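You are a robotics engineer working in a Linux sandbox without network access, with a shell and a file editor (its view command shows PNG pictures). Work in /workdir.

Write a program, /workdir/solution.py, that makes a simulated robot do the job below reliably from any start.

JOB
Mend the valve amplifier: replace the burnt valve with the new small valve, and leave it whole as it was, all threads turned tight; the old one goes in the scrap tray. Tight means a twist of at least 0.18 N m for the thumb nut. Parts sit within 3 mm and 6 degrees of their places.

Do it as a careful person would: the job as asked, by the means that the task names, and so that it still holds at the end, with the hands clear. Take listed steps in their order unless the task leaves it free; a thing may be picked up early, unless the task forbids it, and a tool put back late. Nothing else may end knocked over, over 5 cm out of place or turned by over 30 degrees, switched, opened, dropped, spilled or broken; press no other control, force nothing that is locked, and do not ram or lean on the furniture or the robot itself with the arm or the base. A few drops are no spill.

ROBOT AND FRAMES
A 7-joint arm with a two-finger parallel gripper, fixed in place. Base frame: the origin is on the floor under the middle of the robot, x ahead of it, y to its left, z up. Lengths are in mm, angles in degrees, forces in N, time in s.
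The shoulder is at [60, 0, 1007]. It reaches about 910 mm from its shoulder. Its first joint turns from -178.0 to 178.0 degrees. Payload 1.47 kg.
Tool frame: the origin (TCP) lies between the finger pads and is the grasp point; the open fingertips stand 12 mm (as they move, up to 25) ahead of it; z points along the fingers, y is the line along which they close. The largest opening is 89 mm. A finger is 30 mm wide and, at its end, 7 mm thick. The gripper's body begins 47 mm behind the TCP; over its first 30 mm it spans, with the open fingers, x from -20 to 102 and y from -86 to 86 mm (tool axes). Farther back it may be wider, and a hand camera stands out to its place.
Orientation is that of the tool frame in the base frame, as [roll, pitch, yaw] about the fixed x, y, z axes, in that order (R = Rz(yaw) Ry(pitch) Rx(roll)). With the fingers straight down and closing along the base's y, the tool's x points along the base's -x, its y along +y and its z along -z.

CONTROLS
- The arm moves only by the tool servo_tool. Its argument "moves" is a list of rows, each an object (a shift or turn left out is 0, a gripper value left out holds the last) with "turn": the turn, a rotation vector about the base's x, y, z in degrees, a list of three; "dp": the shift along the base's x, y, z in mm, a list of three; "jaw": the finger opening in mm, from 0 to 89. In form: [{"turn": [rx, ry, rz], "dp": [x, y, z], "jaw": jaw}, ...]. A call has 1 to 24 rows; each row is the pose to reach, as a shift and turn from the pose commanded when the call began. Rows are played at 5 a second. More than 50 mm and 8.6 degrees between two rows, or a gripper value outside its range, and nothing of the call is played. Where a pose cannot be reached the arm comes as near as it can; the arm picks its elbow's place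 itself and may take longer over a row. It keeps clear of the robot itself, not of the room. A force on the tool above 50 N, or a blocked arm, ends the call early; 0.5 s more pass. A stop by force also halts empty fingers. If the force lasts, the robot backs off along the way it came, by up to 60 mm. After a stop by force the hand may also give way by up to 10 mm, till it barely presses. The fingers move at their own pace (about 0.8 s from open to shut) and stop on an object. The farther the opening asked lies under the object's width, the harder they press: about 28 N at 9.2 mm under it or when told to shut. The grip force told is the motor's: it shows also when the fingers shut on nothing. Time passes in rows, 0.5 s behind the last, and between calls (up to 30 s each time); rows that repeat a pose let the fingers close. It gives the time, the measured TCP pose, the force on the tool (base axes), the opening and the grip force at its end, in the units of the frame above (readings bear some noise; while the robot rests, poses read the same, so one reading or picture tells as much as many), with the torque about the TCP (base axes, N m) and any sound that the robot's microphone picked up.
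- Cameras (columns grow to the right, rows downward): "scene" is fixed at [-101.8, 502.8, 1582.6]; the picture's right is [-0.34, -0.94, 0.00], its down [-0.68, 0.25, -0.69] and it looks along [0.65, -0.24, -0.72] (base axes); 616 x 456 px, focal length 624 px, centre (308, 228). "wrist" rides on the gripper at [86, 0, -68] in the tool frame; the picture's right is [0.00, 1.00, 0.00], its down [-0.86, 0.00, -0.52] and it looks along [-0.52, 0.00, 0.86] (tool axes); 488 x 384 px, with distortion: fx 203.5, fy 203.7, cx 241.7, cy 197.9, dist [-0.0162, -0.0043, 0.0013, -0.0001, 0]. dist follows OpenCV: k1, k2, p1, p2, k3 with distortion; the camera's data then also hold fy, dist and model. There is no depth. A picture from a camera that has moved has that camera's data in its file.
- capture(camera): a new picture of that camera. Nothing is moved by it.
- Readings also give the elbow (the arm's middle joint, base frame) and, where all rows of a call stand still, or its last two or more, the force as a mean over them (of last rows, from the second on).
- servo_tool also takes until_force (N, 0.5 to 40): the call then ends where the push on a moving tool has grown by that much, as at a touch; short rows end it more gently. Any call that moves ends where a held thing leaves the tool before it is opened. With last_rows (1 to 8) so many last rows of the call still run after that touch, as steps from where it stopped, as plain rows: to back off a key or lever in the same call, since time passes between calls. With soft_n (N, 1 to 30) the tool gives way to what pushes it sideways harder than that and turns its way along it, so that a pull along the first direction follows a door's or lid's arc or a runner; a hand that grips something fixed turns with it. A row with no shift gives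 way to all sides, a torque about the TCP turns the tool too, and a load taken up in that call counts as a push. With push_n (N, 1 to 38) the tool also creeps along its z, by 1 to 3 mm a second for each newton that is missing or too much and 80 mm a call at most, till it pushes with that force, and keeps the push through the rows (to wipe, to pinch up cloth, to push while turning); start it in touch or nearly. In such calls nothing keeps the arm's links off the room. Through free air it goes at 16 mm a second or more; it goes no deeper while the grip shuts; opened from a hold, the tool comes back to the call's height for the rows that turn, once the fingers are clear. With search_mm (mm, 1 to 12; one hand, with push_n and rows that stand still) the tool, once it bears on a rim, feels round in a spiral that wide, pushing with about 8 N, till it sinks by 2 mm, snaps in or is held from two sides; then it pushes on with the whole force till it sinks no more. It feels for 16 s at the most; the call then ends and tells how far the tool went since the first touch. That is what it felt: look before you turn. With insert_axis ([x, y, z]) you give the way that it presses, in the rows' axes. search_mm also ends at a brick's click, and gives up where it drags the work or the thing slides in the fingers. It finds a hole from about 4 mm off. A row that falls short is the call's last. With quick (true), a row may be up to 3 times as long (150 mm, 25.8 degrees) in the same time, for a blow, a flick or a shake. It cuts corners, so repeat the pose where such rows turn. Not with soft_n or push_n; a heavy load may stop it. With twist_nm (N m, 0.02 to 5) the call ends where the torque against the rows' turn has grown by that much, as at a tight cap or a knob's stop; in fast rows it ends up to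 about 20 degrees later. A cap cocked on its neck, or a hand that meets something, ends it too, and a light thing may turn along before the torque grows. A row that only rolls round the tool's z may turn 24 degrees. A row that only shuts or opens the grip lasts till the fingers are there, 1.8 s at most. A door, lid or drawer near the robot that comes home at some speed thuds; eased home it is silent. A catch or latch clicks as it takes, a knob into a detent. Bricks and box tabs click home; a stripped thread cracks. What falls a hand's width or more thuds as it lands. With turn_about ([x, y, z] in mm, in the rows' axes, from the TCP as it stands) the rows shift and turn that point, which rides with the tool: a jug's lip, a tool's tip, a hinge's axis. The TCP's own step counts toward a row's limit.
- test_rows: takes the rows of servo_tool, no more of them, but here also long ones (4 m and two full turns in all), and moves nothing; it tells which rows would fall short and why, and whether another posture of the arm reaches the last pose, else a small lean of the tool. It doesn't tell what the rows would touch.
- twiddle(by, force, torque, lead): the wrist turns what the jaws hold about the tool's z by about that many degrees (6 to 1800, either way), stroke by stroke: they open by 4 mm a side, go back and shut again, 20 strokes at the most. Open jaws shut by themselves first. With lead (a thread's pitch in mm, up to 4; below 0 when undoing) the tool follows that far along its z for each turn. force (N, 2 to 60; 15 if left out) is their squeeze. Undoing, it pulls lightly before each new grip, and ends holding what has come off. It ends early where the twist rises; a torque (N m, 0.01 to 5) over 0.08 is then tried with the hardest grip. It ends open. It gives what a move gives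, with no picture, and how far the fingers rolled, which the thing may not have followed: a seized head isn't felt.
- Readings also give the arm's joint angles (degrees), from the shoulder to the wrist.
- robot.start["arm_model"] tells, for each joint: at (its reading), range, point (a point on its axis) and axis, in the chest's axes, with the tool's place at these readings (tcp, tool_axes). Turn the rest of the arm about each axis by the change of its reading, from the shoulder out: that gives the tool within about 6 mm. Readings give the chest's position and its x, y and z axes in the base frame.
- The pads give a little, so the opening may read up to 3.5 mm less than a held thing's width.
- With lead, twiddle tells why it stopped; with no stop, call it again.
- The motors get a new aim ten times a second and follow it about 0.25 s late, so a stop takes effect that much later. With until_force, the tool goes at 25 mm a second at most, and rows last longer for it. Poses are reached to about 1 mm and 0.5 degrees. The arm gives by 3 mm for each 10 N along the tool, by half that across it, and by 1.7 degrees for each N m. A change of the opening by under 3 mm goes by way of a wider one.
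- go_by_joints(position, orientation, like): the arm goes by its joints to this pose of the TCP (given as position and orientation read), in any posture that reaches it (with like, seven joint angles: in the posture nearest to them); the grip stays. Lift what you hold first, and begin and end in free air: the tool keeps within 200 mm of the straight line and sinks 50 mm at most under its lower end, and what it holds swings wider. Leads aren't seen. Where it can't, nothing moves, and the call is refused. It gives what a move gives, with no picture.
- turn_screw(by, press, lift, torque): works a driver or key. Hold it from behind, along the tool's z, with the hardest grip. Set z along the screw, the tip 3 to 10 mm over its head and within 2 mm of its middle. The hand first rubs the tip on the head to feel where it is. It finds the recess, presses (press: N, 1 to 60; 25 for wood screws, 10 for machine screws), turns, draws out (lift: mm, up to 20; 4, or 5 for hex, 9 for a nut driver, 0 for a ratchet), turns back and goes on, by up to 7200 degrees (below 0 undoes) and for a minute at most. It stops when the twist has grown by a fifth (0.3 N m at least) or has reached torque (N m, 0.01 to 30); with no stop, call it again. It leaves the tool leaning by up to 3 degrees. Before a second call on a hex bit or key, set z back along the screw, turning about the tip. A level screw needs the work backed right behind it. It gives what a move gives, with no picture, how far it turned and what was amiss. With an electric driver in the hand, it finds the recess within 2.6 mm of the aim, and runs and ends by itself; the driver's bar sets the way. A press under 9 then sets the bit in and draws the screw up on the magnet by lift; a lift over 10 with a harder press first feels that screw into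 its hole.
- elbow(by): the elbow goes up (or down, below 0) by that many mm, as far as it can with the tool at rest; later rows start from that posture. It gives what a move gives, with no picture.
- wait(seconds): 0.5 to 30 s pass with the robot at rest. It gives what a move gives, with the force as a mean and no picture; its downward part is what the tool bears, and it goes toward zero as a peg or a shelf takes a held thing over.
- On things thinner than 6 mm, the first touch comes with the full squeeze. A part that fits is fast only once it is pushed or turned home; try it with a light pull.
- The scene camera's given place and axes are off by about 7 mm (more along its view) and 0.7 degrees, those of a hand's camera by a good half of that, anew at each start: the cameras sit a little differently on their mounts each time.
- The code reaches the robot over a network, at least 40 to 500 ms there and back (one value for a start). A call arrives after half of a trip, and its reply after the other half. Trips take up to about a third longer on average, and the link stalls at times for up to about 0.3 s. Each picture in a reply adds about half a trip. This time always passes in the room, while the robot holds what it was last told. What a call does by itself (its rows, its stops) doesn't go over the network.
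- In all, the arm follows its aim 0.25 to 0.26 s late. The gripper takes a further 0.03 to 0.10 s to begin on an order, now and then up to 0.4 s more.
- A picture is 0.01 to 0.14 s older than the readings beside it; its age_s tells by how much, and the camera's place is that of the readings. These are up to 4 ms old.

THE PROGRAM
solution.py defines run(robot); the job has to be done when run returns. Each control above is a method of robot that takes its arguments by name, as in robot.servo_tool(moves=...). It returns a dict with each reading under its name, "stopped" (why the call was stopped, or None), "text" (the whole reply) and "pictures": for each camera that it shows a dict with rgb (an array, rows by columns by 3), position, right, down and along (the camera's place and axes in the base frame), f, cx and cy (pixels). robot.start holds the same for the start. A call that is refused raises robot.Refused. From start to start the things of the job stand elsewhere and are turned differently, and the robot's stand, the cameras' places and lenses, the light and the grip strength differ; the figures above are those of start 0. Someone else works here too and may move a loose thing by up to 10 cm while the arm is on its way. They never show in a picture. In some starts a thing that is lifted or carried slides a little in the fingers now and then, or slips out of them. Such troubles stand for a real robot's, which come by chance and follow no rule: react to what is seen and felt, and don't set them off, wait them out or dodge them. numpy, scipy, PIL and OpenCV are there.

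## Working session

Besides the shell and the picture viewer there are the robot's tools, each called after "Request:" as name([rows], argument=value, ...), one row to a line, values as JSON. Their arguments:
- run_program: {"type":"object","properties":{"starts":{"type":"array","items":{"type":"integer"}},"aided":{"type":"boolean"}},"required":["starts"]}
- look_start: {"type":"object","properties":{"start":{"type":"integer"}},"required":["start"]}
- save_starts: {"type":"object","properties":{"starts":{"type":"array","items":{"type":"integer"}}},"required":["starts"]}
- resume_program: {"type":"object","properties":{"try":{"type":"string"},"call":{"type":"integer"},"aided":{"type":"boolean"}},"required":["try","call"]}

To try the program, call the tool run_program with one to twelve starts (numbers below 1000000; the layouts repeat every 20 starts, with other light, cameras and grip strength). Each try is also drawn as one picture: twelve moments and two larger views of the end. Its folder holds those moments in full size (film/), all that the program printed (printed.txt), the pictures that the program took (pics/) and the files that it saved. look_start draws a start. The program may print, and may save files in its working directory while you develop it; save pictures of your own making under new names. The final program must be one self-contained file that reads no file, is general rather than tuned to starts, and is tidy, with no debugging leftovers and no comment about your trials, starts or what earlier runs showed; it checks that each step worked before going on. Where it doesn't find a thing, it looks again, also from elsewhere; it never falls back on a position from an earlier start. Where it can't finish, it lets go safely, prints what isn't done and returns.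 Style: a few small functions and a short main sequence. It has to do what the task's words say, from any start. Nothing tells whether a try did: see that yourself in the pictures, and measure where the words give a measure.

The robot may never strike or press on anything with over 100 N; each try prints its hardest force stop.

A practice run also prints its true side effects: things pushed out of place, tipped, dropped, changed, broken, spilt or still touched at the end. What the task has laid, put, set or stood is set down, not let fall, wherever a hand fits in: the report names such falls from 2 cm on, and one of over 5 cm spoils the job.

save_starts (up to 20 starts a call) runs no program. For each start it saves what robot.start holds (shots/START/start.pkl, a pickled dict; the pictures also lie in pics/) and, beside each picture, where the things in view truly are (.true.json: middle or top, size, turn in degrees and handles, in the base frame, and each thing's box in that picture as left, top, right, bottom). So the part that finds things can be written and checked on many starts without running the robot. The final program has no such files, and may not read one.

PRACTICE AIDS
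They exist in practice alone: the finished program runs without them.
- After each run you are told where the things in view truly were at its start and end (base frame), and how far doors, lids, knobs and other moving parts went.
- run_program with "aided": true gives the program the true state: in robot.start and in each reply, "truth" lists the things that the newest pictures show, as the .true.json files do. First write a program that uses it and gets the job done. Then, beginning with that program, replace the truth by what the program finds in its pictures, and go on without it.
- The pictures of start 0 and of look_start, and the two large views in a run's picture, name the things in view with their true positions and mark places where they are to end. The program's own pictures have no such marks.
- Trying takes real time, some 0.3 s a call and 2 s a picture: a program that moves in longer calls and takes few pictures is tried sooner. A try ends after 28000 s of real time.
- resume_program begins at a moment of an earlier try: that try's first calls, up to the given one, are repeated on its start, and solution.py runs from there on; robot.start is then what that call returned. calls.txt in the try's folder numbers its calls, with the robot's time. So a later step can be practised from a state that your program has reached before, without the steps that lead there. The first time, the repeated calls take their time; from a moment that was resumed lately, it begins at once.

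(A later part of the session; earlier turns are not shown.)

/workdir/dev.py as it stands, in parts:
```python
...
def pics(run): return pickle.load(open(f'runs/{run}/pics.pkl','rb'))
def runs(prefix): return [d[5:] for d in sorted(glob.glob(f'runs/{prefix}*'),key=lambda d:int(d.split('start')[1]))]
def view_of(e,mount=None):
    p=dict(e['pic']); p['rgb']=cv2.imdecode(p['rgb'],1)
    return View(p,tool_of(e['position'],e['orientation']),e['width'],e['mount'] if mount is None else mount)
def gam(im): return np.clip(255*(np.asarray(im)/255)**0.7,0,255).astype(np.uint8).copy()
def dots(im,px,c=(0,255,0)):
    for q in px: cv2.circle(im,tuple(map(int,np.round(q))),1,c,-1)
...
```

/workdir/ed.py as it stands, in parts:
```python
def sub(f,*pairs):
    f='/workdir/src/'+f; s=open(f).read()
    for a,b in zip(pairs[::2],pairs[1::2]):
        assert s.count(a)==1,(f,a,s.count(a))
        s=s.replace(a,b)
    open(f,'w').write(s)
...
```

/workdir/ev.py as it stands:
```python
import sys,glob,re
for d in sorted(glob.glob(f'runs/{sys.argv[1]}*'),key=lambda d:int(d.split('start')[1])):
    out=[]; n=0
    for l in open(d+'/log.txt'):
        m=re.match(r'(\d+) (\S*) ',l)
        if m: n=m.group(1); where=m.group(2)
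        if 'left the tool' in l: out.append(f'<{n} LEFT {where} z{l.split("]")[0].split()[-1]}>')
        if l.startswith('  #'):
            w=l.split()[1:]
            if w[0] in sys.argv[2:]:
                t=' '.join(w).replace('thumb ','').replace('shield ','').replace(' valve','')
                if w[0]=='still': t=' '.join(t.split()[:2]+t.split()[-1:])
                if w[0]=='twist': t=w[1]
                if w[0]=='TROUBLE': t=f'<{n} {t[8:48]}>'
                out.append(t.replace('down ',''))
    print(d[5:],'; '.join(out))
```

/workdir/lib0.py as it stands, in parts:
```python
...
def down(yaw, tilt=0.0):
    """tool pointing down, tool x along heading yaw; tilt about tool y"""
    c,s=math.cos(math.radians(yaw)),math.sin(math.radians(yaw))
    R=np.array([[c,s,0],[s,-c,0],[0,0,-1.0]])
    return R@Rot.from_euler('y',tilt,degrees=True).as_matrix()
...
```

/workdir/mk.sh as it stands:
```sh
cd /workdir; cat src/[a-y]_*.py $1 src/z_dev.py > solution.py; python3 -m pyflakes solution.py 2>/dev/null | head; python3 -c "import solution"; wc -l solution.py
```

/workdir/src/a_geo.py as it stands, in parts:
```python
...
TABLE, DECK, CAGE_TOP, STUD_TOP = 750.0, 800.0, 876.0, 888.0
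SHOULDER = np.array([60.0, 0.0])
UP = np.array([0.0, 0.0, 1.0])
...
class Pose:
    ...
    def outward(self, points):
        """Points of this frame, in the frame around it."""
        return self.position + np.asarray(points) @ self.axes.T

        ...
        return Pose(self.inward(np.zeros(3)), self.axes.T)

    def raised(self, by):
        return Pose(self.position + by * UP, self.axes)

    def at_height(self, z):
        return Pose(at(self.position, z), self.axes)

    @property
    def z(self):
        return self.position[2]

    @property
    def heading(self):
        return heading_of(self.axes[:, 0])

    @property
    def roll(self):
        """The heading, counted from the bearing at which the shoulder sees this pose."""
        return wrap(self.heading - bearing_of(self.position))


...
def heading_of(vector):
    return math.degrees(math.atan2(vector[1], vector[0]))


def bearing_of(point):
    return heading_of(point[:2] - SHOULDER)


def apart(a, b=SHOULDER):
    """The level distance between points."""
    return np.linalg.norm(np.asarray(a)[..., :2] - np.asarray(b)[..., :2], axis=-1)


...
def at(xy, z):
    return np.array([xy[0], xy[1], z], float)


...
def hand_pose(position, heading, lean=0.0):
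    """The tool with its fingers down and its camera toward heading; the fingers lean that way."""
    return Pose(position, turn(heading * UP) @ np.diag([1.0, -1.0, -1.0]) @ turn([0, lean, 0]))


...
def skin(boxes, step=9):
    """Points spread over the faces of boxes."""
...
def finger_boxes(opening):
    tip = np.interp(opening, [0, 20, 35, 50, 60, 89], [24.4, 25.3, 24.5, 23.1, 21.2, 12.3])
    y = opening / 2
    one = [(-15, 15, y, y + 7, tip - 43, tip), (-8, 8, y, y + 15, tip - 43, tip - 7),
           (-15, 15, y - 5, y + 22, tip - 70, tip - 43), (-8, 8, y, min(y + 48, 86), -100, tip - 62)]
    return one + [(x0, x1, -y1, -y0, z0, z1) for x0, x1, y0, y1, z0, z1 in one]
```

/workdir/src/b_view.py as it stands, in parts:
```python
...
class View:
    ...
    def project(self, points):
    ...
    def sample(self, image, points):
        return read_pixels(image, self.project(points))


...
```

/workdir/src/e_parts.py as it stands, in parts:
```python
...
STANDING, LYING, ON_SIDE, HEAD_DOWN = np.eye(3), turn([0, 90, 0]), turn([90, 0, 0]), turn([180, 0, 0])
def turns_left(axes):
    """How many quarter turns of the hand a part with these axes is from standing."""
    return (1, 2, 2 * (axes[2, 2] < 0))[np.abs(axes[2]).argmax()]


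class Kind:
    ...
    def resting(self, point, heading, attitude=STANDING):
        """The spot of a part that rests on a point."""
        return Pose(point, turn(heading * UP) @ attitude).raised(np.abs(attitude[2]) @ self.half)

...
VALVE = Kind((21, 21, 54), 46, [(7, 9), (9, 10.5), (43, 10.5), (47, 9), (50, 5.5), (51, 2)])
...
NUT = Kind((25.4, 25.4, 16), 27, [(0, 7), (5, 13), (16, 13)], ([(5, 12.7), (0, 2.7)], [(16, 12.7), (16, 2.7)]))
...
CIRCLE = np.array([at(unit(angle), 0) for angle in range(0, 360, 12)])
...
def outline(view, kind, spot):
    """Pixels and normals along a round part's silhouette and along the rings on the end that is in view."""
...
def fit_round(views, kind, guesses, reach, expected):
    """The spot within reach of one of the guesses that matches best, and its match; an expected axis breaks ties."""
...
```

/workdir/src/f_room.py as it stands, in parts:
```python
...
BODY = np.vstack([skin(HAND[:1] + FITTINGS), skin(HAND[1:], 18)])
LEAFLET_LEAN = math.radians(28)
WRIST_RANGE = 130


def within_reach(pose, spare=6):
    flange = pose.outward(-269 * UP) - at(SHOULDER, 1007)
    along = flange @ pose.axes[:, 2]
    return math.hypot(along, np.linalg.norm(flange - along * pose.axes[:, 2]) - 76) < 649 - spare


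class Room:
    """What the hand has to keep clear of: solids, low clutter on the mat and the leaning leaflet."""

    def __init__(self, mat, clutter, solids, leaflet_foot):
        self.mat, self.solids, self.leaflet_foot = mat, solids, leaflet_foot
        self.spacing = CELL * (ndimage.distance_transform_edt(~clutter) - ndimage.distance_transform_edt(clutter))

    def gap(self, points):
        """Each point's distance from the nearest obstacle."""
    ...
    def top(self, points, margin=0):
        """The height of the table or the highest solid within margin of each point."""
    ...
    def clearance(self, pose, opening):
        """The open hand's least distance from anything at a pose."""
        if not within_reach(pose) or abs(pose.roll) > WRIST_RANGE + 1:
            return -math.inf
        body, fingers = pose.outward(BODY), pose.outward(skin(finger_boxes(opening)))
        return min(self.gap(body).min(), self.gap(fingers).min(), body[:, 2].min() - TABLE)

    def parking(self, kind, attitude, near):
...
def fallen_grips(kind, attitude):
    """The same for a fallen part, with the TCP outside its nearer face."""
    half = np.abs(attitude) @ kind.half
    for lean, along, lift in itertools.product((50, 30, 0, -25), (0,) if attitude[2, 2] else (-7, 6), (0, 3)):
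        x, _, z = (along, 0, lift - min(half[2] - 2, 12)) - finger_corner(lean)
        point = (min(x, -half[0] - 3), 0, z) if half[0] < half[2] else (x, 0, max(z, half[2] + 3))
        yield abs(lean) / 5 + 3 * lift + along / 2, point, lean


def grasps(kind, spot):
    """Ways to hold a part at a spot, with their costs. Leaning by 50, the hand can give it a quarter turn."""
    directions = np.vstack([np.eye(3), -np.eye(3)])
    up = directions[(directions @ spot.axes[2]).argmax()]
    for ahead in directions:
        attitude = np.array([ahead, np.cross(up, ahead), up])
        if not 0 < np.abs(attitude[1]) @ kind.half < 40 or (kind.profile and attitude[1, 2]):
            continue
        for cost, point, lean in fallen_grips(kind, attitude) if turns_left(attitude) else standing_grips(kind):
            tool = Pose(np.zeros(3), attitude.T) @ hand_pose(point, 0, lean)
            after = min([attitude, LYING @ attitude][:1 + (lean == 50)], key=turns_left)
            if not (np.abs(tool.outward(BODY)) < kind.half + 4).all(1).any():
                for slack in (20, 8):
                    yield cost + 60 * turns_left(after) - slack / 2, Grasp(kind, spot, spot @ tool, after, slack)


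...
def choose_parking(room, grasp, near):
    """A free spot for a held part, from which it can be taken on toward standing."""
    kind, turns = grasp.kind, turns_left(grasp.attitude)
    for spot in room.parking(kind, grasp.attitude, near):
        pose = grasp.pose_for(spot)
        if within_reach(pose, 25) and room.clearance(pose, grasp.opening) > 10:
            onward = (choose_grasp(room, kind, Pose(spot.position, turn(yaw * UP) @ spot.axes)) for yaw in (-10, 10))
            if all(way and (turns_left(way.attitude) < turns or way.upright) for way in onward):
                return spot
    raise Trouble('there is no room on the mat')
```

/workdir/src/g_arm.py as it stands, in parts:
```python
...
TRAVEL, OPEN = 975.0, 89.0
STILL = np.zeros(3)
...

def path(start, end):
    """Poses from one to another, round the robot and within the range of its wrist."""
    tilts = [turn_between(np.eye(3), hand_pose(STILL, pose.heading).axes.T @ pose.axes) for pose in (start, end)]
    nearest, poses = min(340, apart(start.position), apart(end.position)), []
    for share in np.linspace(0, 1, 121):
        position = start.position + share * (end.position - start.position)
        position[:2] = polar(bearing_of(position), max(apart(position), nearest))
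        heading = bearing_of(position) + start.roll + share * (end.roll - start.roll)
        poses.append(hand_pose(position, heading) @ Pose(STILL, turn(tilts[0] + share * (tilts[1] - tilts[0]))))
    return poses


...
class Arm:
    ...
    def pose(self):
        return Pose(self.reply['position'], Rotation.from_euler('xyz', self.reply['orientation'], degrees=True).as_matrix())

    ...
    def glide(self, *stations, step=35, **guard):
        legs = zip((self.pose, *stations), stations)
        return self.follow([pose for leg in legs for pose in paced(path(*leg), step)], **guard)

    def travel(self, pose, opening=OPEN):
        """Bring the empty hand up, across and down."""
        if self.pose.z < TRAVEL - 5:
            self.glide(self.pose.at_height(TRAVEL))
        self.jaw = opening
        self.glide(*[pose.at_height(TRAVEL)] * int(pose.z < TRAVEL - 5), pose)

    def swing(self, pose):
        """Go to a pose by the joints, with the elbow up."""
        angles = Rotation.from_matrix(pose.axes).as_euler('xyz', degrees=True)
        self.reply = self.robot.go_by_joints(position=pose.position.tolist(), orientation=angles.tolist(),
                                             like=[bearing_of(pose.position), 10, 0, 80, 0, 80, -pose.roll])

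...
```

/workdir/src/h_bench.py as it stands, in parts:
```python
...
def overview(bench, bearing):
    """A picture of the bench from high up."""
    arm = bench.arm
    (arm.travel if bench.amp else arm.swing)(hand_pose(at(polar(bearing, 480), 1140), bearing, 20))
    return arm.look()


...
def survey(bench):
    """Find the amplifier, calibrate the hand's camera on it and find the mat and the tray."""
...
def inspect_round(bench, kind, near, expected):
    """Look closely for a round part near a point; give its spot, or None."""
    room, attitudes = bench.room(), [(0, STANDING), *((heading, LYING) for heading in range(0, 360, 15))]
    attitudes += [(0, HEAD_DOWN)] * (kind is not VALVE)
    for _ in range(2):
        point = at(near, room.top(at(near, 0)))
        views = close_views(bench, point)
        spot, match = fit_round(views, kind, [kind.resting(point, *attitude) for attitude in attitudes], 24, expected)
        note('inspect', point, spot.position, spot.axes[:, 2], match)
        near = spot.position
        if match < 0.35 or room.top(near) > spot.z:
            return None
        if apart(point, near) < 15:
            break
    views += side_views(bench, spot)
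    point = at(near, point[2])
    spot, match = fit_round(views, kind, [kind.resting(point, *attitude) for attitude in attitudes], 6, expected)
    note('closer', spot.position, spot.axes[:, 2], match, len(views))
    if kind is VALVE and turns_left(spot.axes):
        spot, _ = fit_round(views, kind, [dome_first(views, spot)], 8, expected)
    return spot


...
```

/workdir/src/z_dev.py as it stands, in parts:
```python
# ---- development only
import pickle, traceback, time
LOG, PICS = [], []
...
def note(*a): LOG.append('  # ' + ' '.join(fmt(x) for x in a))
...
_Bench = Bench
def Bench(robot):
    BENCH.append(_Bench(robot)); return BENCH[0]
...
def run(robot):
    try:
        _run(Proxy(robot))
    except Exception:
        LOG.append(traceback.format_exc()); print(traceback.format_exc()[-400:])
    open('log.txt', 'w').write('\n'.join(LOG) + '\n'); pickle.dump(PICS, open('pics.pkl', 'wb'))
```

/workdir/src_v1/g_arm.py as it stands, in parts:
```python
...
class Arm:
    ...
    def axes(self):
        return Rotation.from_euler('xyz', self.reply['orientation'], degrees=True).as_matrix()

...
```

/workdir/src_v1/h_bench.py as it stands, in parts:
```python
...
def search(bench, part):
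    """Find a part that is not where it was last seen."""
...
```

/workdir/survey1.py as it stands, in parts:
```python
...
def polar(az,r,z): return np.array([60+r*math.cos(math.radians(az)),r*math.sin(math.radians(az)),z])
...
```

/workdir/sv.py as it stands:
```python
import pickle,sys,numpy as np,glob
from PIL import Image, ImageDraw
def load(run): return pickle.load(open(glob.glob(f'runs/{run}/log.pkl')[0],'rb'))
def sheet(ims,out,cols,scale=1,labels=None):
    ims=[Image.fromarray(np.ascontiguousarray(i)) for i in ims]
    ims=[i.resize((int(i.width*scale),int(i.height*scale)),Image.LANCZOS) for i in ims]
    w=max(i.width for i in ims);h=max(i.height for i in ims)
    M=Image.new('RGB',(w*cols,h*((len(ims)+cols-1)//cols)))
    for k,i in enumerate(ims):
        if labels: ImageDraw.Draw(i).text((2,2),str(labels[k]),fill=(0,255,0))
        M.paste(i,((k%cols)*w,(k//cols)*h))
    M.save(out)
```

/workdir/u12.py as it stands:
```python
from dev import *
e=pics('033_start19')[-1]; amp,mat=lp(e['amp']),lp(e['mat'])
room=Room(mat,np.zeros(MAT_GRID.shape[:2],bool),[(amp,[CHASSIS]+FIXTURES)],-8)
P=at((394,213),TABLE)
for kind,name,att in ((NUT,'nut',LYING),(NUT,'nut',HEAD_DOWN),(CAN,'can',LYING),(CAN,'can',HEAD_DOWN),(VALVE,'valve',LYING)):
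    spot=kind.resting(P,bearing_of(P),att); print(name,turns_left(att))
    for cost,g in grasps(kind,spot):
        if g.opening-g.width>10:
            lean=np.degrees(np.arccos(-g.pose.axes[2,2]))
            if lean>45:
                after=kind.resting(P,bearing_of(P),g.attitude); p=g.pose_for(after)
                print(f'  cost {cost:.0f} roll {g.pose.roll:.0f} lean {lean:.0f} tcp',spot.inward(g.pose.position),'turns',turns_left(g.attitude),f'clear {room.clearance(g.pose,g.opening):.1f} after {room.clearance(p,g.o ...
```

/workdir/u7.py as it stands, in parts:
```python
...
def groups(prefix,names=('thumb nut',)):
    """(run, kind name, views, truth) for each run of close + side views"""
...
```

```bash
cd /workdir && cat > x_el.py <<'EOF'

def run(robot):
    bench = Bench(robot); arm = bench.arm
    survey(bench)
    b = bearing_of(bench.amp.position) + 25
    def up():
        note('elbow', arm.reply['elbow']); arm.reply = robot.elbow(by=300); note('elbow', arm.reply['elbow'])
    up()
    for roll, lean in ((120, 0), (-120, 0), (0, 55), (0, -35), (80, 55), (80, -35), (-80, 55), (-80, -35), (0, 0)):
        try:
            arm.glide(hand_pose(at(polar(b, 560), 930), b + roll, lean))
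        except Trouble as t:
            note(t)
        up()
EOF
bash mk.sh x_el.py; sed -i "s/^def Bench(robot):/def print(*a, **k): LOG.append('  PRINT ' + ' '.join(map(str, a)))\ndef Bench(robot):/; s/LOG.append(traceback.format_exc()); print(traceback.format_exc()\[-400:\])/LOG.append(traceback.format_exc()); builtins.print(traceback.format_exc()[-400:])\n    builtins.print(sum('# TROUBLE' in l for l in LOG), 'troubles;', *[l[8:200] for l in LOG if l.startswith('  PRINT') and 'Trouble' not in l])/; s/^import pickle, traceback, time/import pickle, traceback, time, builtins/" src/z_dev.py; bash mk.sh x_el.py
```

```text
1508 solution.py
1510 solution.py
```

Request:
run_program(starts=[6])

```text
start 6: the program ran to its end; ended at 77 s after 32 calls; force stops 0; side effects: none; picture: runs/034_start6/film.png
truly, at the start (base frame, mm): valve amplifier middle [357.0, -460.0, 819.0], turned -136.0 degrees; valve cage middle [338.0, -440.0, 838.0], turned -136.0 degrees; tall valve middle [338.0, -440.0, 838.0], turned -136.0 degrees; tall valve middle [309.0, -468.0, 838.0], turned -136.0 degrees; small valve middle [592.0, -405.0, 760.0], turned -138.0 degrees; shield can middle [366.0, -412.0, 833.0], turned -136.0 degrees; thumb nut middle [392.0, -387.0, 884.0], turned -136.0 degrees; thumb nut middle [283.0, -493.0, 884.0], turned -136.0 degrees; scrap top [223.0, -711.0, 754.0], turned -164.0 degrees; valve holder middle [543.0, -347.0, 762.0], turned -137.0 degrees; orange patch lead middle [683.0, -20.0, 754.0]
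truly, at the end (base frame, mm): valve amplifier middle [357.0, -460.0, 819.0], turned -136.0 degrees; valve cage middle [338.0, -440.0, 838.0], turned -136.0 degrees; small valve middle [592.0, -405.0, 760.0], turned -138.0 degrees; thumb nut middle [392.0, -387.0, 884.0], turned -136.0 degrees; thumb nut middle [283.0, -493.0, 884.0], turned -136.0 degrees; scrap top [223.0, -711.0, 754.0], turned -164.0 degrees; valve holder middle [543.0, -347.0, 762.0], turned -137.0 degrees; amplifier leaflet middle [568.0, -595.0, 883.0], turned -138.0 degrees; orange jack plug middle [736.0, -108.0, 757.0], turned -135.0 degrees; orange patch lead middle [683.0, -20.0, 754.0]; orange jack plug middle [770.0, -74.0, 757.0], turned -135.0 degrees
0 troubles;
```

```bash
cd /workdir && grep -v PIC runs/034_start6/log.txt | sed 's/ F\[[^]]*\] T[^ ]* w[^ ]*//; s/survey>//' | cut -c1-230
```

```text
1 find_amp>overview>swing t4 [388.0 -350.0 1140.1] J[-42 -15 -3 111 -1 63 0] 
  # find_amp -46.8 1.00
3 find_amp>overview>swing t6 [319.1 -404.1 1139.7] J[-57 -15 0 111 0 63 0] 
  # find_amp -57.4 1.00
5 look_from>travel>glide t9 [336.9 -445.2 1060.5] J[-57 9 -1 90 0 80 0] 
7 look_from>travel>glide t14 [337.2 -440.8 974.3] J[-50 9 -7 103 1 66 79] 
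9 look_from>travel>glide t17 [337.4 -442.7 976.1] J[-54 9 -3 103 0 66 0] 
11 look_from>travel>glide t20 [337.4 -442.1 974.2] J[-63 9 6 103 -1 66 -78] 
  # elbow [109.1 -89.1 1286.6]
13 up t34 [337.5 -442.1 974.2] J[-63 9 6 103 -1 66 -78] out of reach, approached as far as the arm can: row 1
  # elbow [109.1 -89.1 1286.6]
14 glide t37 [534.7 -297.3 930.8] J[-49 20 19 98 -7 63 -115] 
  # elbow [170.1 -99.5 1266.1]
15 up t38 [534.4 -297.7 931.2] J[-49 19 19 98 -7 62 -115] out of reach, approached as far as the arm can: row 1
  # elbow [170.1 -99.5 1266.1]
16 glide t43 [534.0 -297.5 928.8] J[-33 19 1 98 0 62 32] 
17 glide t47 [534.2 -296.9 930.9] J[-22 19 -10 98 4 62 117] 
  # elbow [189.6 -67.3 1267.1]
18 up t48 [534.2 -296.9 931.1] J[-22 19 -10 98 4 62 117] out of reach, approached as far as the arm can: row 1
  # elbow [189.6 -67.3 1267.1]
19 glide t53 [535.6 -296.1 930.2] J[-35 7 3 122 -174 4 173] 
  # elbow [134.4 -48.2 1289.9]
20 up t54 [535.5 -296.1 930.1] J[-35 7 3 122 -174 4 173] out of reach, approached as far as the arm can: row 1
  # elbow [134.4 -48.2 1289.9]
21 glide t56 [533.5 -299.1 930.6] J[-27 63 -30 27 -152 -90 172] out of reach, approached as far as the arm can: row 10 (row 10: the arm is stretched; short by 0.0 mm and 9.0 degrees)
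  # the arm fell short: out of reach
  # elbow [299.1 -150.8 1094.6]
22 up t58 [533.4 -299.1 930.3] J[-26 63 -31 28 -151 -89 171] out of reach, approached as far as the arm can: row 1
  # elbow [297.4 -150.3 1099.0]
23 glide t62 [535.0 -296.7 928.9] J[-53 63 1 46 -127 -86 67] 
  # elbow [230.3 -230.4 1088.7]
24 up t63 [535.0 -296.7 928.8] J[-53 63 1 46 -127 -86 67] out of reach, approached as far as the arm can: row 1
  # elbow [232.0 -229.8 1092.8]
25 glide t65 [532.6 -297.2 929.9] J[-30 65 -26 24 -149 -92 91] out of reach, approached as far as the arm can: row 9 (row 9: joint 6 at its end (1 is at the shoulder); short by 2.0 mm and 6.0 degrees)
  # the arm fell short: out of reach
  # elbow [293.1 -167.9 1085.7]
26 up t66 [532.7 -297.2 929.8] J[-30 64 -26 25 -149 -91 90] out of reach, approached as far as the arm can: row 1
  # elbow [291.7 -168.3 1089.5]
27 glide t71 [534.7 -297.1 929.7] J[28 87 -111 102 -93 -67 175] out of reach, approached as far as the arm can: row 21 (row 21: joint 7 at its end (1 is at the shoulder); short by 1.0 mm and 8.0 degrees)
  # the arm fell short: out of reach
  # elbow [339.2 100.4 1038.4]
28 up t72 [534.3 -297.5 929.5] J[28 87 -110 102 -93 -67 175] out of reach, approached as far as the arm can: row 1
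  # elbow [339.2 100.4 1038.4]
29 glide t73 [534.0 -297.0 929.0] J[26 90 -113 101 -91 -71 175] out of reach, approached as far as the arm can: row 2 (row 2: joint 7 at its end (1 is at the shoulder); short by 1.0 mm and 9.0 degrees)
  # the arm fell short: out of reach
  # elbow [344.3 90.2 1026.8]
30 up t74 [534.1 -296.8 929.1] J[27 89 -112 102 -92 -70 175] out of reach, approached as far as the arm can: row 1
  # elbow [343.7 90.1 1027.0]
31 glide t76 [532.8 -297.1 931.0] J[-22 68 -60 26 -124 -95 167] 
  # elbow [300.2 -152.9 1091.2]
32 up t77 [532.7 -297.0 930.9] J[-22 68 -60 26 -124 -95 167] out of reach, approached as far as the arm can: row 1
  # elbow [300.3 -151.9 1091.5]
```

```bash
cd /workdir && python3 ev2.py 033 cage 7 | cut -c1-520; python3 ev2.py 033 can 7 | cut -c1-420; python3 ev2.py 033 valve 7 | cut -c1-420
```

```text
start2 @1323 cage 14.0; cage [240 432 774] -13 [-0.02 -1 0.02] 0.59 T=nut[258 456 758 -37 0]; cage [265 447 838] -155 [-1 0 -0.06] 0.50 T=nut[258 456 758 -37 0]; cage [254 469 839] 147 [0.87 0.02 0.50] 0 T=nut[258 456 758 -37 0]; cage [232 463 736] -99 [0.05 -0.72 0.69] 0.23 T=nut[258 456 758 -37 0]; cage [296 439 840] 160 [1 0.02 0] 0.35 T=holder[317 459 762 -26 0]; cage [409 385 788] 180 [0 0 1] 0 T=valve[444 382 832 -60 0]
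start10 @953 cage 35.0; cage [586 320 787] -94 [0.07 0.03 1] 0.87 T=cage[587 323 788 -93 0]
start14 @1244 cage 23.3; cage [648 285 840] -10 [-0.98 -0.13 0.15] 1 T=cage[650 266 787 -63 68]; cage [644 268 775] -62 [0.04 -0.92 0.38] 1 T=cage[650 266 787 -63 68]; grasp cage [642 249 802] 117 -0.62 89 False; <1267 the cage is not between the fingers>; cage [464 410 788] 180 [0 0 1] 0 T=valve[492 414 832 2 0]; cage [667 509 839] 49 [-0.79 -0.48 -0.37] 0.42 T=
start15 @1346 cage 23.4; cage [604 228 840] 8.92 [-1 -0.05 0.05] 0.48 T=cage[605 218 789 -39 65]; cage [606 239 840] -40 [-0.99 -0.16 -0.03] 1 T=cage[605 218 789 -39 65]; grasp cage [584 206 858] 43 -0.87 70 False; <1368 the cage is not between the fingers>; cage [609 235 840] -57 [-0.99 -0.10 -0.05] 0.92 T=cage[605 218 789 -39 65]; grasp cage [631 221 860] 123 -0.91 89 False
start19 @594 cage -18.4; cage [206 526 787] 15 [0 0 1] 1 T=cage[207 527 788 15 0]
start21 @2114 cage 10.2; cage [299 577 844] 91 [0.93 -0.24 0.26] 0.45 T=; cage [267 587 840] -150 [0.95 0.17 0.27] 0 T=nut[259 581 758 -74 180]; cage [207 600 775] -122 [0.01 -1 0.02] 0.85 T=cage[208 600 775 -122 90]; cage [262 584 840] -59 [0.97 -0.22 0.08] 0.53 T=nut[259 581 758 -74 180]; cage [207 600 773] -121 [0.01 -1 0.06] 0.83 T=cage[208 600 775 -122 90]; cage [283 555 839] -152 [-0.99 -0.01 0.11] 0.41 T=nut[259 581 758 -74 180]
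start2 @324 can 48.6; inspect [202 512 764] [-0.87 0.48 0] 0.10; inspect [65 531 764] [-0.69 0.72 0] 0.29; inspect [135 416 764] [-0.71 0.71 0] 0.25; inspect [181 638 840] [0.74 0.67 0] 0.25; inspect [275 474 764] [0.45 0.89 0] 0.30; inspect [127 425 764] [-0.72 0.69 0] 0.25
start6 @403 can -30.1; inspect [614 -218 764] [-0.95 0.31 0] 0.53; inspect [614 -218 764] [-0.95 0.33 0] 0.55; closer [614 -219 764] [-0.95 0.33 0] 0.51 4 T=can[613 -219 764 -109 90]; grasp can [607 -217 781] 2.66 -1 48 False; park [624 -217 764] [-1 0 0]; down can [0.99 -1.30 0.01]
start10 @321 can 49.6; inspect [575 -301 764] [0.74 0.67 0] 0.09; inspect [569 -468 764] [1 0.02 0] 0.32; inspect [596 -467 764] [1 0.02 0] 0.29; inspect [562 -439 764] [1 0 0] 0.35; inspect [485 -170 764] [-0.02 1 0] 0.24; inspect [486 -143 764] [-0.02 1 0] 0.22
start14 @293 can -15.1; inspect [216 643 764] [-0.10 0.99 0] 0.58; inspect [216 643 764] [-0.10 0.99 0] 0.60; closer [216 643 764] [-0.10 0.99 0] 0.53 4 T=can[216 643 764 6 90]; grasp can [217 636 781] 19 -1 48 False; park [196 616 764] [-1 0 0]; down can [-0.17 0.15 -0.88]
start14 @609 can 42.0; inspect [214 617 764] [-0.29 0.96 0] 0.14; inspect [295 484 764] [-0.48 0.87 0] 0.23; inspect [165 530 764] [-0.74 0.67 0] 0.29; inspect [155 835 764] [0.81 0.59 0] 0.20; inspect [140 553 764] [-0.71 0.71 0] 0.31; inspect [304 512 764] [0.98 0.21 0] 0.22
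start15 @310 can 48.9; inspect [138 629 764] [-0.41 0.91 0] 0.13; inspect [91 573 764] [-0.71 0.71 0] 0.36; inspect [75 590 764] [-0.71 0.71 0] 0.34; inspect [119 802 764] [0.79 0.62 0] 0.24; inspect [118 505 764] [-0.69 0.72 0] 0.33; inspect [93 573 764] [-0.69 0.72 0] 0.38
start17 @325 can -36.6; inspect [475 -351 764] [-0.74 0.67 0] 0.63; closer [475 -352 764] [-0.74 0.67 0] 0.57 4 T=can[476 -352 764 -132 90]; grasp can [462 -341 781] -1.73 -0.64 48 False; park [478 -348 782] [0 0 1]; down can [0.58 -0.62 0.43]; inspect [478 -351 782] [0 0 -1] 0.45
start19 @304 can -45.8; inspect [66 606 782] [0 0 1] 0.60; inspect [66 607 782] [0 0 1] 0.58; closer [66 607 782] [0 0 1] 0.53 4 T=can[68 608 782 92 0]; inspect [451 247 758] [0 0 1] 0.68; closer [452 247 758] [0 0 1] 0.57 4 T=nut[453 248 758 93 0]; grasp nut [452 247 777] -2.27 -1 45 True
start19 @544 can 17.5; inspect [68 644 782] [0 0 1] 0.60; inspect [68 645 782] [0 0 1] 0.61; closer [68 645 782] [0 0 1] 0.59 4 T=can[70 646 782 94 0]; cage [258 506 788] 24 [0.01 0 1] 1 T=cage[258 506 788 25 0]; cage [258 506 787] 24 [0.02 0 1] 1 T=cage[258 506 788 25 0]; grasp cage [257 505 821] -43 -1 70 True
start21 @316 can -40.2; inspect [254 473 782] [0 0 -1] 0.16; inspect [225 454 764] [-0.09 1 0] 0.19; inspect [332 609 764] [0.42 0.91 0] 0.58; inspect [333 609 764] [0.44 0.90 0] 0.57; closer [333 609 764] [0.44 0.90 0] 0.57 4 T=can[333 610 764 -25 90]; grasp can [330 603 781] -1.84 -0.87 48 False
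start2 @1012 valve 48.3; inspect [278 555 760] [0.03 -1 0] 0.19; inspect [276 533 760] [0.26 0.97 0] 0.59; closer [276 533 760] [0.24 0.97 0] 0.58 4 T=valve[276 534 761 -14 90]; grasp new [277 539 777] 7.94 -1 41 False; park [284 581 760] [-1 0 0]; down new [-0.10 -0.44 -1.37]
start6 @665 valve -51.1; inspect [442 -218 777] [0 0 1] 0.36; inspect [432 -212 760] [-0.91 0.42 0] 0.57; closer [432 -212 760] [0.91 -0.42 0] 0.55 4 T=valve[433 -214 761 64 90]; grasp new [426 -210 777] 4.83 -1 41 False; park [454 -245 760] [-1 0 0]; down new [-0.28 0.27 0.19]
start10 @826 valve -49.6; inspect [576 -315 760] [-0.41 0.91 0] 0.49; inspect [575 -315 760] [0.47 -0.88 0] 0.49; closer [575 -314 760] [0.44 -0.90 0] 0.46 4 T=valve[579 -320 761 -157 90]; grasp new [572 -308 777] -32 -1 41 False; park [575 -289 760] [-1 0 0]; down new [0.26 -1.02 0.39]
start14 @445 valve 36.3; inspect [338 552 760] [0.28 0.96 0] 0.20; inspect [308 479 760] [-0.47 -0.88 0] 0.62; closer [309 479 760] [-0.45 -0.89 0] 0.57 4 T=valve[308 479 761 -29 90],nut[282 501 758 124 180]; grasp new [301 465 779] 0.44 -0.64 41 False; park [324 517 777] [0 0 1]; down new [-0.08 -0.26 -0.54]
start15 @841 valve -42.6; inspect [149 634 760] [0.74 -0.67 0] 0.18; inspect [176 678 760] [0.14 0.99 0] 0.55; inspect [175 676 760] [0.17 0.98 0] 0.51; closer [175 676 760] [0.16 0.99 0] 0.54 4 T=valve[176 677 761 172 90]; grasp new [175 670 777] 3.75 -1 41 False; park [141 629 760] [-1 0 0]
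start17 @440 valve -45.4; inspect [521 256 760] [0.88 0.47 0] 0.22; inspect [540 268 760] [0.87 0.50 0] 0.53; closer [540 268 760] [0.86 0.52 0] 0.49 4 T=valve[538 266 761 -55 90]; grasp new [524 256 779] 8.05 -0.64 41 False; park [495 231 777] [0 0 1]; <477 the arm fell short: out of reach>
start19 @405 valve -31.3; inspect [204 636 760] [-0.34 -0.94 0] 0.49; inspect [206 637 760] [0.31 0.95 0] 0.55; closer [206 639 760] [0.29 0.96 0] 0.58 4 T=valve[208 640 761 161 90]; grasp new [204 632 777] -4.10 -1 41 False; park [452 246 760] [-1 0 0]; down new [0.16 0.46 -0.70]
start21 @1637 valve -35.5; inspect [627 334 760] [0.97 0.24 0] 0.23; inspect [645 337 760] [-1 -0.09 0] 0.46; inspect [648 337 760] [-1 -0.02 0] 0.53; closer [648 337 760] [-1 -0.03 0] 0.49 4 T=; grasp new [641 336 784] -25 -0.87 29 False; park [611 316 760] [-1 0 0]
```

```bash
cd /workdir && cat > u8.py <<'EOF'
from u7 import *
ims=[]
G=[g for g in groups('033') if g[2]['tilt']==90]
seen=set()
for r,vs,t in G:
    key=(r,*np.round(t['centre'][:2]))
    if key in seen or len(ims)>=24: continue
    seen.add(key); print(r,t['centre'],t['yaw'],len(vs))
    s,m=fit_round(vs,NUT,[NUT.resting(at(t['centre'],TABLE),h,LYING) for h in range(0,360,15)],3,STILL); print(heading_of(s.axes[:,2]),m)
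    for v in (vs+vs)[:4]:
        uv=v.project(s.position).round(); px,_=outline(v,NUT,s)
        c=cv2.resize(cv2.getRectSubPix(gam(v.rgb),(41,41),tuple(map(float,uv))),None,fx=5,fy=5,interpolation=cv2.INTER_NEAREST)
        dots(c,(px-uv+20)*5+2,(255,0,0)); ims.append(c)
sheet(ims,'view/a.png',8)
EOF
python3 u8.py | paste - -
```

```text
033_start2 [279.0, 613.0, 763.0] -118.0 3	-29.00000000000003 0.5472448170246755
033_start2 [199.0, 497.0, 763.0] -135.0 3	-45.00000000000002 0.4977709168996693
033_start10 [698.0, 212.0, 763.0] 89.0 4	-2.0 0.4729053474471411
033_start10 [535.0, 171.0, 763.0] -131.0 3	137.0 0.44007712864052606
033_start15 [605.0, 126.0, 763.0] 99.0 4	-171.0 0.4447706576065509
033_start15 [605.0, 127.0, 763.0] 23.0 3	-63.999999999999986 0.417929781909532
```

View /workdir/view/a.png

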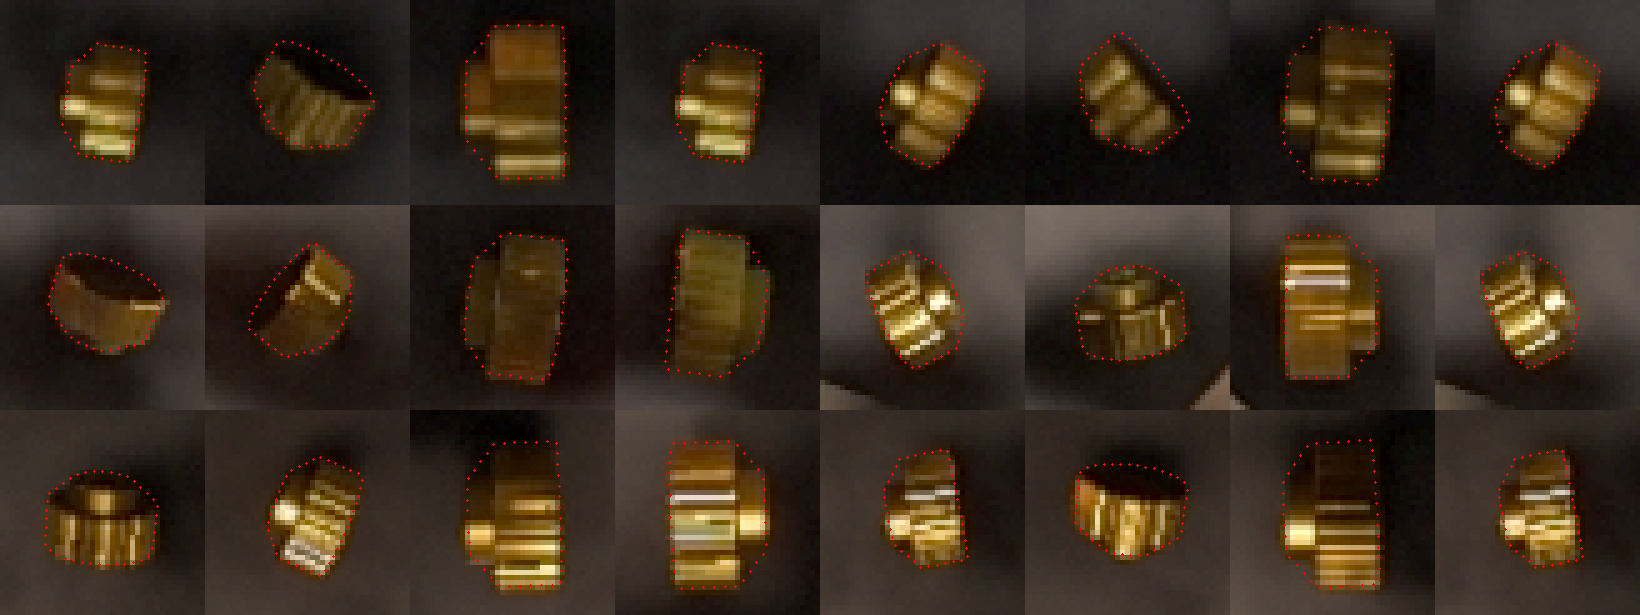

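```bash
cd /workdir && cat > u13.py <<'EOF'
from dev import *
import re,collections
R=collections.defaultdict(list)
for r in [r for p in sys.argv[1:] for r in runs(p)]:
    P=pics(r); last=[]
    for l in open(f'runs/{r}/log.txt'):
        m=re.search(r' PIC (\d+)',l)
        if m: last=(last+[int(m.group(1))])[-2:]
        if l.startswith('  # inspect'):
            a=[np.array(x.split(),float) for x in re.findall(r'\[([^]]*)\]',l)]; match=float(l.split()[-1]); h=round(a[1][2]-a[0][2],1)
            kind={8.0:'thumb nut',12.7:'thumb nut',32.5:'shield can',14.0:'shield can',27.0:'small valve',10.5:'small valve'}.get(h)
            if not kind or match<0.2: continue
            ok=any(t['name']==kind and np.linalg.norm(np.array(t['centre'])-a[1])<9 for k in last for t in P[k]['truth'] or [] if 'centre' in t)
            w=0
            if match>0.25 and (not ok or kind!='thumb nut' or len(R[kind,ok])%3==0 or match<0.5):
                vs=[view_of(P[k]) for k in last]; pts=a[1]+6*CIRCLE
                w=np.mean([v.sample(v.warm/(v.grey+15),pts).mean() for v in vs])
                R[kind,ok].append((match,round(w,2)))
            elif kind=='thumb nut' and ok: R[kind,ok].append((match,None))
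for (kind,ok),L in R.items():
    L=sorted(set(L),key=lambda x:x[0]); W=[w for m,w in L if w is not None]
    print(kind,ok,len(L),'warm',min(W),max(W),[(m,float(w)) for m,w in (L[:8] if ok else L[-14:]) if w is not None])
EOF
python3 u13.py 031 032 033
```

```text
small valve True 76 warm -0.07 0.32 [(0.47, 0.3199999928474426), (0.49, -0.0), (0.49, -0.029999999329447746), (0.49, -0.05999999865889549), (0.49, -0.07000000029802322), (0.49, 0.05999999865889549), (0.5, 0.07000000029802322), (0.51, 0.05000000074505806)]
shield can True 37 warm -0.09 0.18 [(0.36, 0.14000000059604645), (0.37, -0.09000000357627869), (0.41, -0.009999999776482582), (0.43, -0.05000000074505806), (0.45, 0.05000000074505806), (0.49, -0.009999999776482582), (0.51, -0.009999999776482582), (0.52, -0.019999999552965164)]
thumb nut True 66 warm 0.22 1.07 [(0.3, 0.8399999737739563), (0.33, 0.8399999737739563), (0.4, 0.8600000143051147), (0.42, 0.8999999761581421), (0.43, 0.3100000023841858), (0.43, 0.8600000143051147), (0.45, 0.7599999904632568), (0.45, 0.800000011920929)]
small valve False 8 warm -0.08 0.32 [(0.27, -0.07999999821186066), (0.36, 0.05000000074505806), (0.46, -0.07999999821186066), (0.51, 0.0), (0.52, 0.09000000357627869), (0.53, -0.03999999910593033), (0.57, 0.3199999928474426), (0.59, 0.1599999964237213)]
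shield can False 102 warm -0.1 0.32 [(0.37, -0.05000000074505806), (0.37, -0.029999999329447746), (0.37, 0.07999999821186066), (0.37, 0.07000000029802322), (0.37, 0.05999999865889549), (0.38, 0.05000000074505806), (0.38, 0.07000000029802322), (0.38, 0.05999999865889549), (0.38, 0.10000000149011612), (0.39, -0.09000000357627869), (0.39, 0.07999999821186066), (0.4, -0.03999999910593033), (0.4, 0.05000000074505806), (0.53, 0.0)]
thumb nut False 45 warm -0.05 1.14 [(0.47, 0.7699999809265137), (0.48, 0.8399999737739563), (0.48, 0.8299999833106995), (0.49, 0.8399999737739563), (0.5, 0.800000011920929), (0.5, 0.8600000143051147), (0.5, 0.8299999833106995), (0.51, 0.8500000238418579), (0.52, 0.7900000214576721), (0.53, 0.7699999809265137), (0.55, 0.8299999833106995), (0.55, 0.9700000286102295), (0.56, 0.8299999833106995), (0.64, 1.0700000524520874)]
```

```bash
cd /workdir && grep -h "# closer" runs/03[123]*/log.txt | awk '{m=$(NF-1); if (m<0.47) print $5, m, $NF}' | sort | uniq -c | awk '{printf "%s %s x%s; ", $2,$3,$1}'; echo; python3 ev.py 033_start21 closer grasp park TROUBLE | tr ';' '\n' | sed -n '24,36p' | cut -c1-110; python3 - <<'EOF'
import pickle
s=pickle.load(open('/workdir/shots/0/start.pkl','rb')); m=s['arm_model']
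print(m.keys() if isinstance(m,dict) else type(m)); print(str(m)[:1500])
EOF
```

```text
758.0] 0.32 x1; 758.0] 0.37 x1; 758.0] 0.41 x1; 758.0] 0.43 x2; 758.0] 0.44 x3; 758.0] 0.45 x8; 758.0] 0.46 x8; 760.5] 0.46 x1; 762.7] 0.42 x1; 762.7] 0.44 x1; 762.7] 0.44 x1; 764.0] 0.24 x1; 764.0] 0.25 x1; 764.0] 0.26 x1; 782.5] 0.35 x1; 782.5] 0.40 x2; 782.5] 0.42 x1; 782.5] 0.44 x1; 782.5] 0.46 x2; 870.0] 0.30 x1; 870.0] 0.38 x2; 870.0] 0.39 x1; 870.0] 0.40 x1; 870.0] 0.42 x1; 
 closer [333.6 609.5 764.0] [0.44 0.90 0.00] 0.57 4
 grasp can [330.8 603.6 781.2] -1.84 -0.87 48.0 False
 park [256.8 470.2 764.0] [-200.0 -210.0] [-1.00 0.00 0.00]
 <367 something is in the way of the can>
 park [327.2 541.3 764.0] [-200.0 -110.0] [-1.00 0.00 0.00]
 closer [327.7 540.8 764.0] [-1.00 -0.05 0.00] 0.62 3
 grasp can [324.2 540.6 781.0] -61.0 -0.64 48.0 False
 park [341.3 555.5 782.5] [-200.0 -90.0] [-0.00 0.00 1.00]
 closer [342.0 554.5 782.5] [0.00 0.00 1.00] 0.35 4
 closer [270.6 596.3 758.0] [0.00 0.00 1.00] 0.50 4
 grasp nut [270.6 596.3 777.0] 34.5 -1.00 45.4 True
 closer [323.1 594.1 758.0] [0.00 -0.00 -1.00] 0.52 4
 grasp nut [323.1 594.1 777.0] 38.9 -1.00 45.4 False
dict_keys(['at', 'range', 'point', 'axis', 'slides', 'tcp', 'tool_axes'])
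{'at': [80.34, -45.4, -40.18, 105.21, -29.26, 109.92, -141.15], 'range': [[-175.0, 175.0], [-116.0, 118.0], [-175.0, 175.0], [-3.0, 181.0], [-175.0, 175.0], [-95.0, 178.0], [-175.0, 175.0]], 'point': [[60.0, 0.0, 0.0], [60.0, 0.0, 0.0], [25.0, -205.7, 205.7], [63.1, -183.6, 234.3], [319.6, -25.4, 414.6], [319.6, -25.4, 414.6], [378.8, 22.2, 317.6]], 'axis': [[0.0, 0.0, 1.0], [-0.9858, 0.1677, 0.0], [-0.1194, -0.702, 0.7021], [-0.6772, 0.5748, 0.4594], [0.732, 0.59, 0.3407], [-0.6276, 0.7786, 0.0], [0.0001, 0.0, -1.0]], 'slides': [False, False, False, False, False, False, False], 'tcp': [378.8, 22.3, 167.8], 'tool_axes': [[-1.0, -0.0004, -0.0001], [-0.0004, 1.0, 0.0], [0.0001, 0.0, -1.0]]}
```

```bash
cd /workdir && cat > e1.py <<'EOF'
from ed import *
sub('a_geo.py','''    @property
    def roll(self):''','''    @property
    def leans(self):
        """Whether a hand at this pose is far from pointing straight down."""
        return self.axes[2, 2] > -0.9

    @property
    def roll(self):''')
sub('f_room.py','''WRIST_RANGE = 130
''','''WRIST_RANGE, TURNING_LEAN = 130, 55
''','''class Room:''','''def wrist_of(pose):
    """Where the wrist is with the elbow up, and whether its joints keep off their ends and off the straight line."""
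    flange = wrist = pose.outward(-269 * UP)
    for _ in range(3):
        span = np.clip(np.linalg.norm(wrist - at(SHOULDER, 1007)), 60, 648)
        dip = math.acos((351 ** 2 + span ** 2 - 298 ** 2) / (702 * span)) - math.atan2(wrist[2] - 1007, apart(wrist))
        forearm = hand_pose(wrist, bearing_of(wrist), 103 - math.degrees(dip)).axes
        bend = pose.axes.T @ forearm[:, 2] * (1, 1, 0)
        wrist = flange - 76 * pose.axes @ bend / (np.linalg.norm(bend) + 1e-6)
    last, bend, first = Rotation.from_matrix(pose.axes.T @ forearm).as_euler('ZYZ', degrees=True)
    return wrist, abs(first) < 110 and bend > 22 and abs(last) < 155


class Room:''','''        if not within_reach(pose) or abs(pose.roll) > WRIST_RANGE + 1:
            return -math.inf
        body, fingers = pose.outward(BODY), pose.outward(skin(finger_boxes(opening)))
        return min(self.gap(body).min(), self.gap(fingers).min(), body[:, 2].min() - TABLE)
''','''        wrist, supple = wrist_of(pose)
        if not (supple and within_reach(pose)) or abs(pose.roll) > WRIST_RANGE + 1:
            return -math.inf
        hand = pose.outward(np.vstack([BODY, skin(finger_boxes(opening))]))
        return min(self.gap(hand).min(), self.gap(wrist[None])[0] - 70)
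''','(50, 30, 0, -25)','(TURNING_LEAN, 30, 0, -25)','Leaning by 50, the hand can','Leaning far, the hand can',
'''            after = min([attitude, LYING @ attitude][:1 + (lean == 50)], key=turns_left)
            if not (np.abs(tool.outward(BODY)) < kind.half + 4).all(1).any():
                for slack in (20, 8):
''','''            after = min([attitude, LYING @ attitude][:1 + (lean == TURNING_LEAN)], key=turns_left)
            body = tool.outward(BODY)
            lowest = min(kind.resting(np.zeros(3), 0, axes).outward(body)[:, 2].min() for axes in (attitude, after))
            if lowest > 10 and not (np.abs(body) < kind.half + 4).all(1).any():
                for slack in (20, 8):
''','''        if within_reach(pose, 25) and room.clearance(pose, grasp.opening) > 10:
            onward =''','''        if within_reach(pose, 25) and room.clearance(pose, grasp.opening) > 10:
            if grasp.pose.leans and not all(wrist_of(on_way.raised(50))[1] for on_way in path(grasp.pose, pose)[::10]):
                continue
            onward =''')
sub('g_arm.py','''        self.jaw = opening
        self.glide(*[pose.at_height(TRAVEL)] * int(pose.z < TRAVEL - 5), pose)
''','''        self.jaw = opening
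        if abs(self.reply['joint angles'][2]) > 50 or abs(self.reply['joint angles'][4]) > 130:
            self.glide(*upright(self.pose), lookout(bearing_of(self.pose.position)))
            self.swing(lookout(bearing_of(self.pose.position)))
        above = pose.at_height(max(pose.z, TRAVEL))
        self.glide(*upright(self.pose), *upright(above), *[above] * int(pose.z < TRAVEL - 5), pose)
''','''"""Bring the empty hand up, across and down."""''','''"""Bring the empty hand up, across and down, first putting the arm right if its elbow has strayed."""''',
'''def path(start, end):''','''def lookout(bearing):
    return hand_pose(at(polar(bearing, 480), 1140), bearing, 20)


def upright(pose):
    """The station at which a leaning hand is upright; none for another."""
    return [hand_pose(pose.position, pose.heading)] if pose.leans else []


def path(start, end):''')
sub('h_bench.py','(hand_pose(at(polar(bearing, 480), 1140), bearing, 20))','(lookout(bearing))','if match < 0.35 or room.top(near) > spot.z:','if match < 0.28 or room.top(near) > spot.z:',
'''    if kind is VALVE and turns_left(spot.axes):
''','''    warmth = np.mean([view.sample(view.warm / (view.grey + 15), spot.position + 6 * CIRCLE) for view in views])
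    if match < 0.3 or (kind is NUT and warmth < 0.15):
        return None
    if kind is VALVE and turns_left(spot.axes):
''')
EOF
python3 e1.py; cat > u14.py <<'EOF'
from dev import *
b=-32
for roll,lean,z,d in ((120,0,930,560),(-120,0,930,560),(0,55,930,560),(0,20,1140,480),(0,0,1060,525),(0,-35,780,560),(40,55,780,400),(40,55,780,560),(60,55,780,400),(60,55,780,640),(100,55,780,450),(120,55,780,560),(120,-35,780,500),(-80,-35,780,500),(0,45,790,820),(0,30,790,560),(0,0,780,350),(130,0,780,350),(0,0,975,280)):
    p=hand_pose(at(polar(b,d),z),b+roll,lean)
    src=open('src/f_room.py').read(); g=dict(globals()); exec(src.replace('return wrist, abs(first)','return wrist, np.array([first,bend,last]), abs(first)'),g)
    print(roll,lean,z,d,*g['wrist_of'](p)[1:],within_reach(p))
EOF
python3 u14.py; python3 u12.py | head -12
```

```text
120 0 930 560 [  0.   91.3 120. ] True True
-120 0 930 560 [  -0.    91.3 -120. ] True True
0 55 930 560 [-0.  22.5  0. ] True True
0 20 1140 480 [ 0.  93.4  0. ] True True
0 0 1060 525 [  0.  109.8   0. ] True True
0 -35 780 560 [ -0.  138.3  -0. ] True False
40 55 780 400 [-88.1  45.3 132.3] True True
40 55 780 560 [-82.6  40.6 116.5] True True
60 55 780 400 [-65.7  63.9 131.5] True True
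60 55 780 640 [-62.8  63.7 108.3] True True
100 55 780 450 [-42.8  97.  133.8] True True
120 55 780 560 [-43.2 127.5 123.3] True True
120 -35 780 500 [43.7 52.7 79.9] True True
-80 -35 780 500 [-31.3  84.4 -56.3] True True
0 45 790 820 [-0.  25.9  0. ] True True
0 30 790 560 [-0. 20.  0.] False True
0 0 780 350 [ 0.  56.6  0. ] True True
130 0 780 350 [  0.   56.6 130. ] True True
0 0 975 280 [ 0.  99.3  0. ] True True
nut 1
  cost 58 roll 0 lean 55 tcp [-15.9  -0.  -18.9] turns 1 clear -inf after -inf roll 0 finger low 2.0
  cost 66 roll 0 lean 55 tcp [-18.9  -0.  -18.9] turns 1 clear -inf after -inf roll 0 finger low 5.0
  cost 64 roll 0 lean 55 tcp [-15.9   0.  -11. ] turns 1 clear -inf after -inf roll 0 finger low 2.0
  cost 73 roll 0 lean 55 tcp [-18.9   0.  -11. ] turns 1 clear -inf after -inf roll 0 finger low 5.0
  cost -2 roll -180 lean 55 tcp [-15.9   0.   18.9] turns 0 clear -inf after 32.8 roll 0 finger low -2.2
  cost 6 roll -180 lean 55 tcp [-18.9   0.   18.9] turns 0 clear -inf after 32.8 roll 0 finger low -2.2
nut 2
  cost 61 roll 0 lean 55 tcp [-11.9   0.  -20.6] turns 1 clear -inf after 32.8 roll 0 finger low -4.5
  cost 70 roll 0 lean 55 tcp [-11.9   0.  -23.6] turns 1 clear -inf after 32.8 roll 0 finger low -4.5
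  cost 121 roll -92 lean 55 tcp [  0.  -11.9 -20.6] turns 2 clear -3.5 after -inf roll 0 finger low 2.0
  cost 130 roll -92 lean 55 tcp [  0.  -11.9 -23.6] turns 2 clear -2.8 after -inf roll 0 finger low 5.0
```

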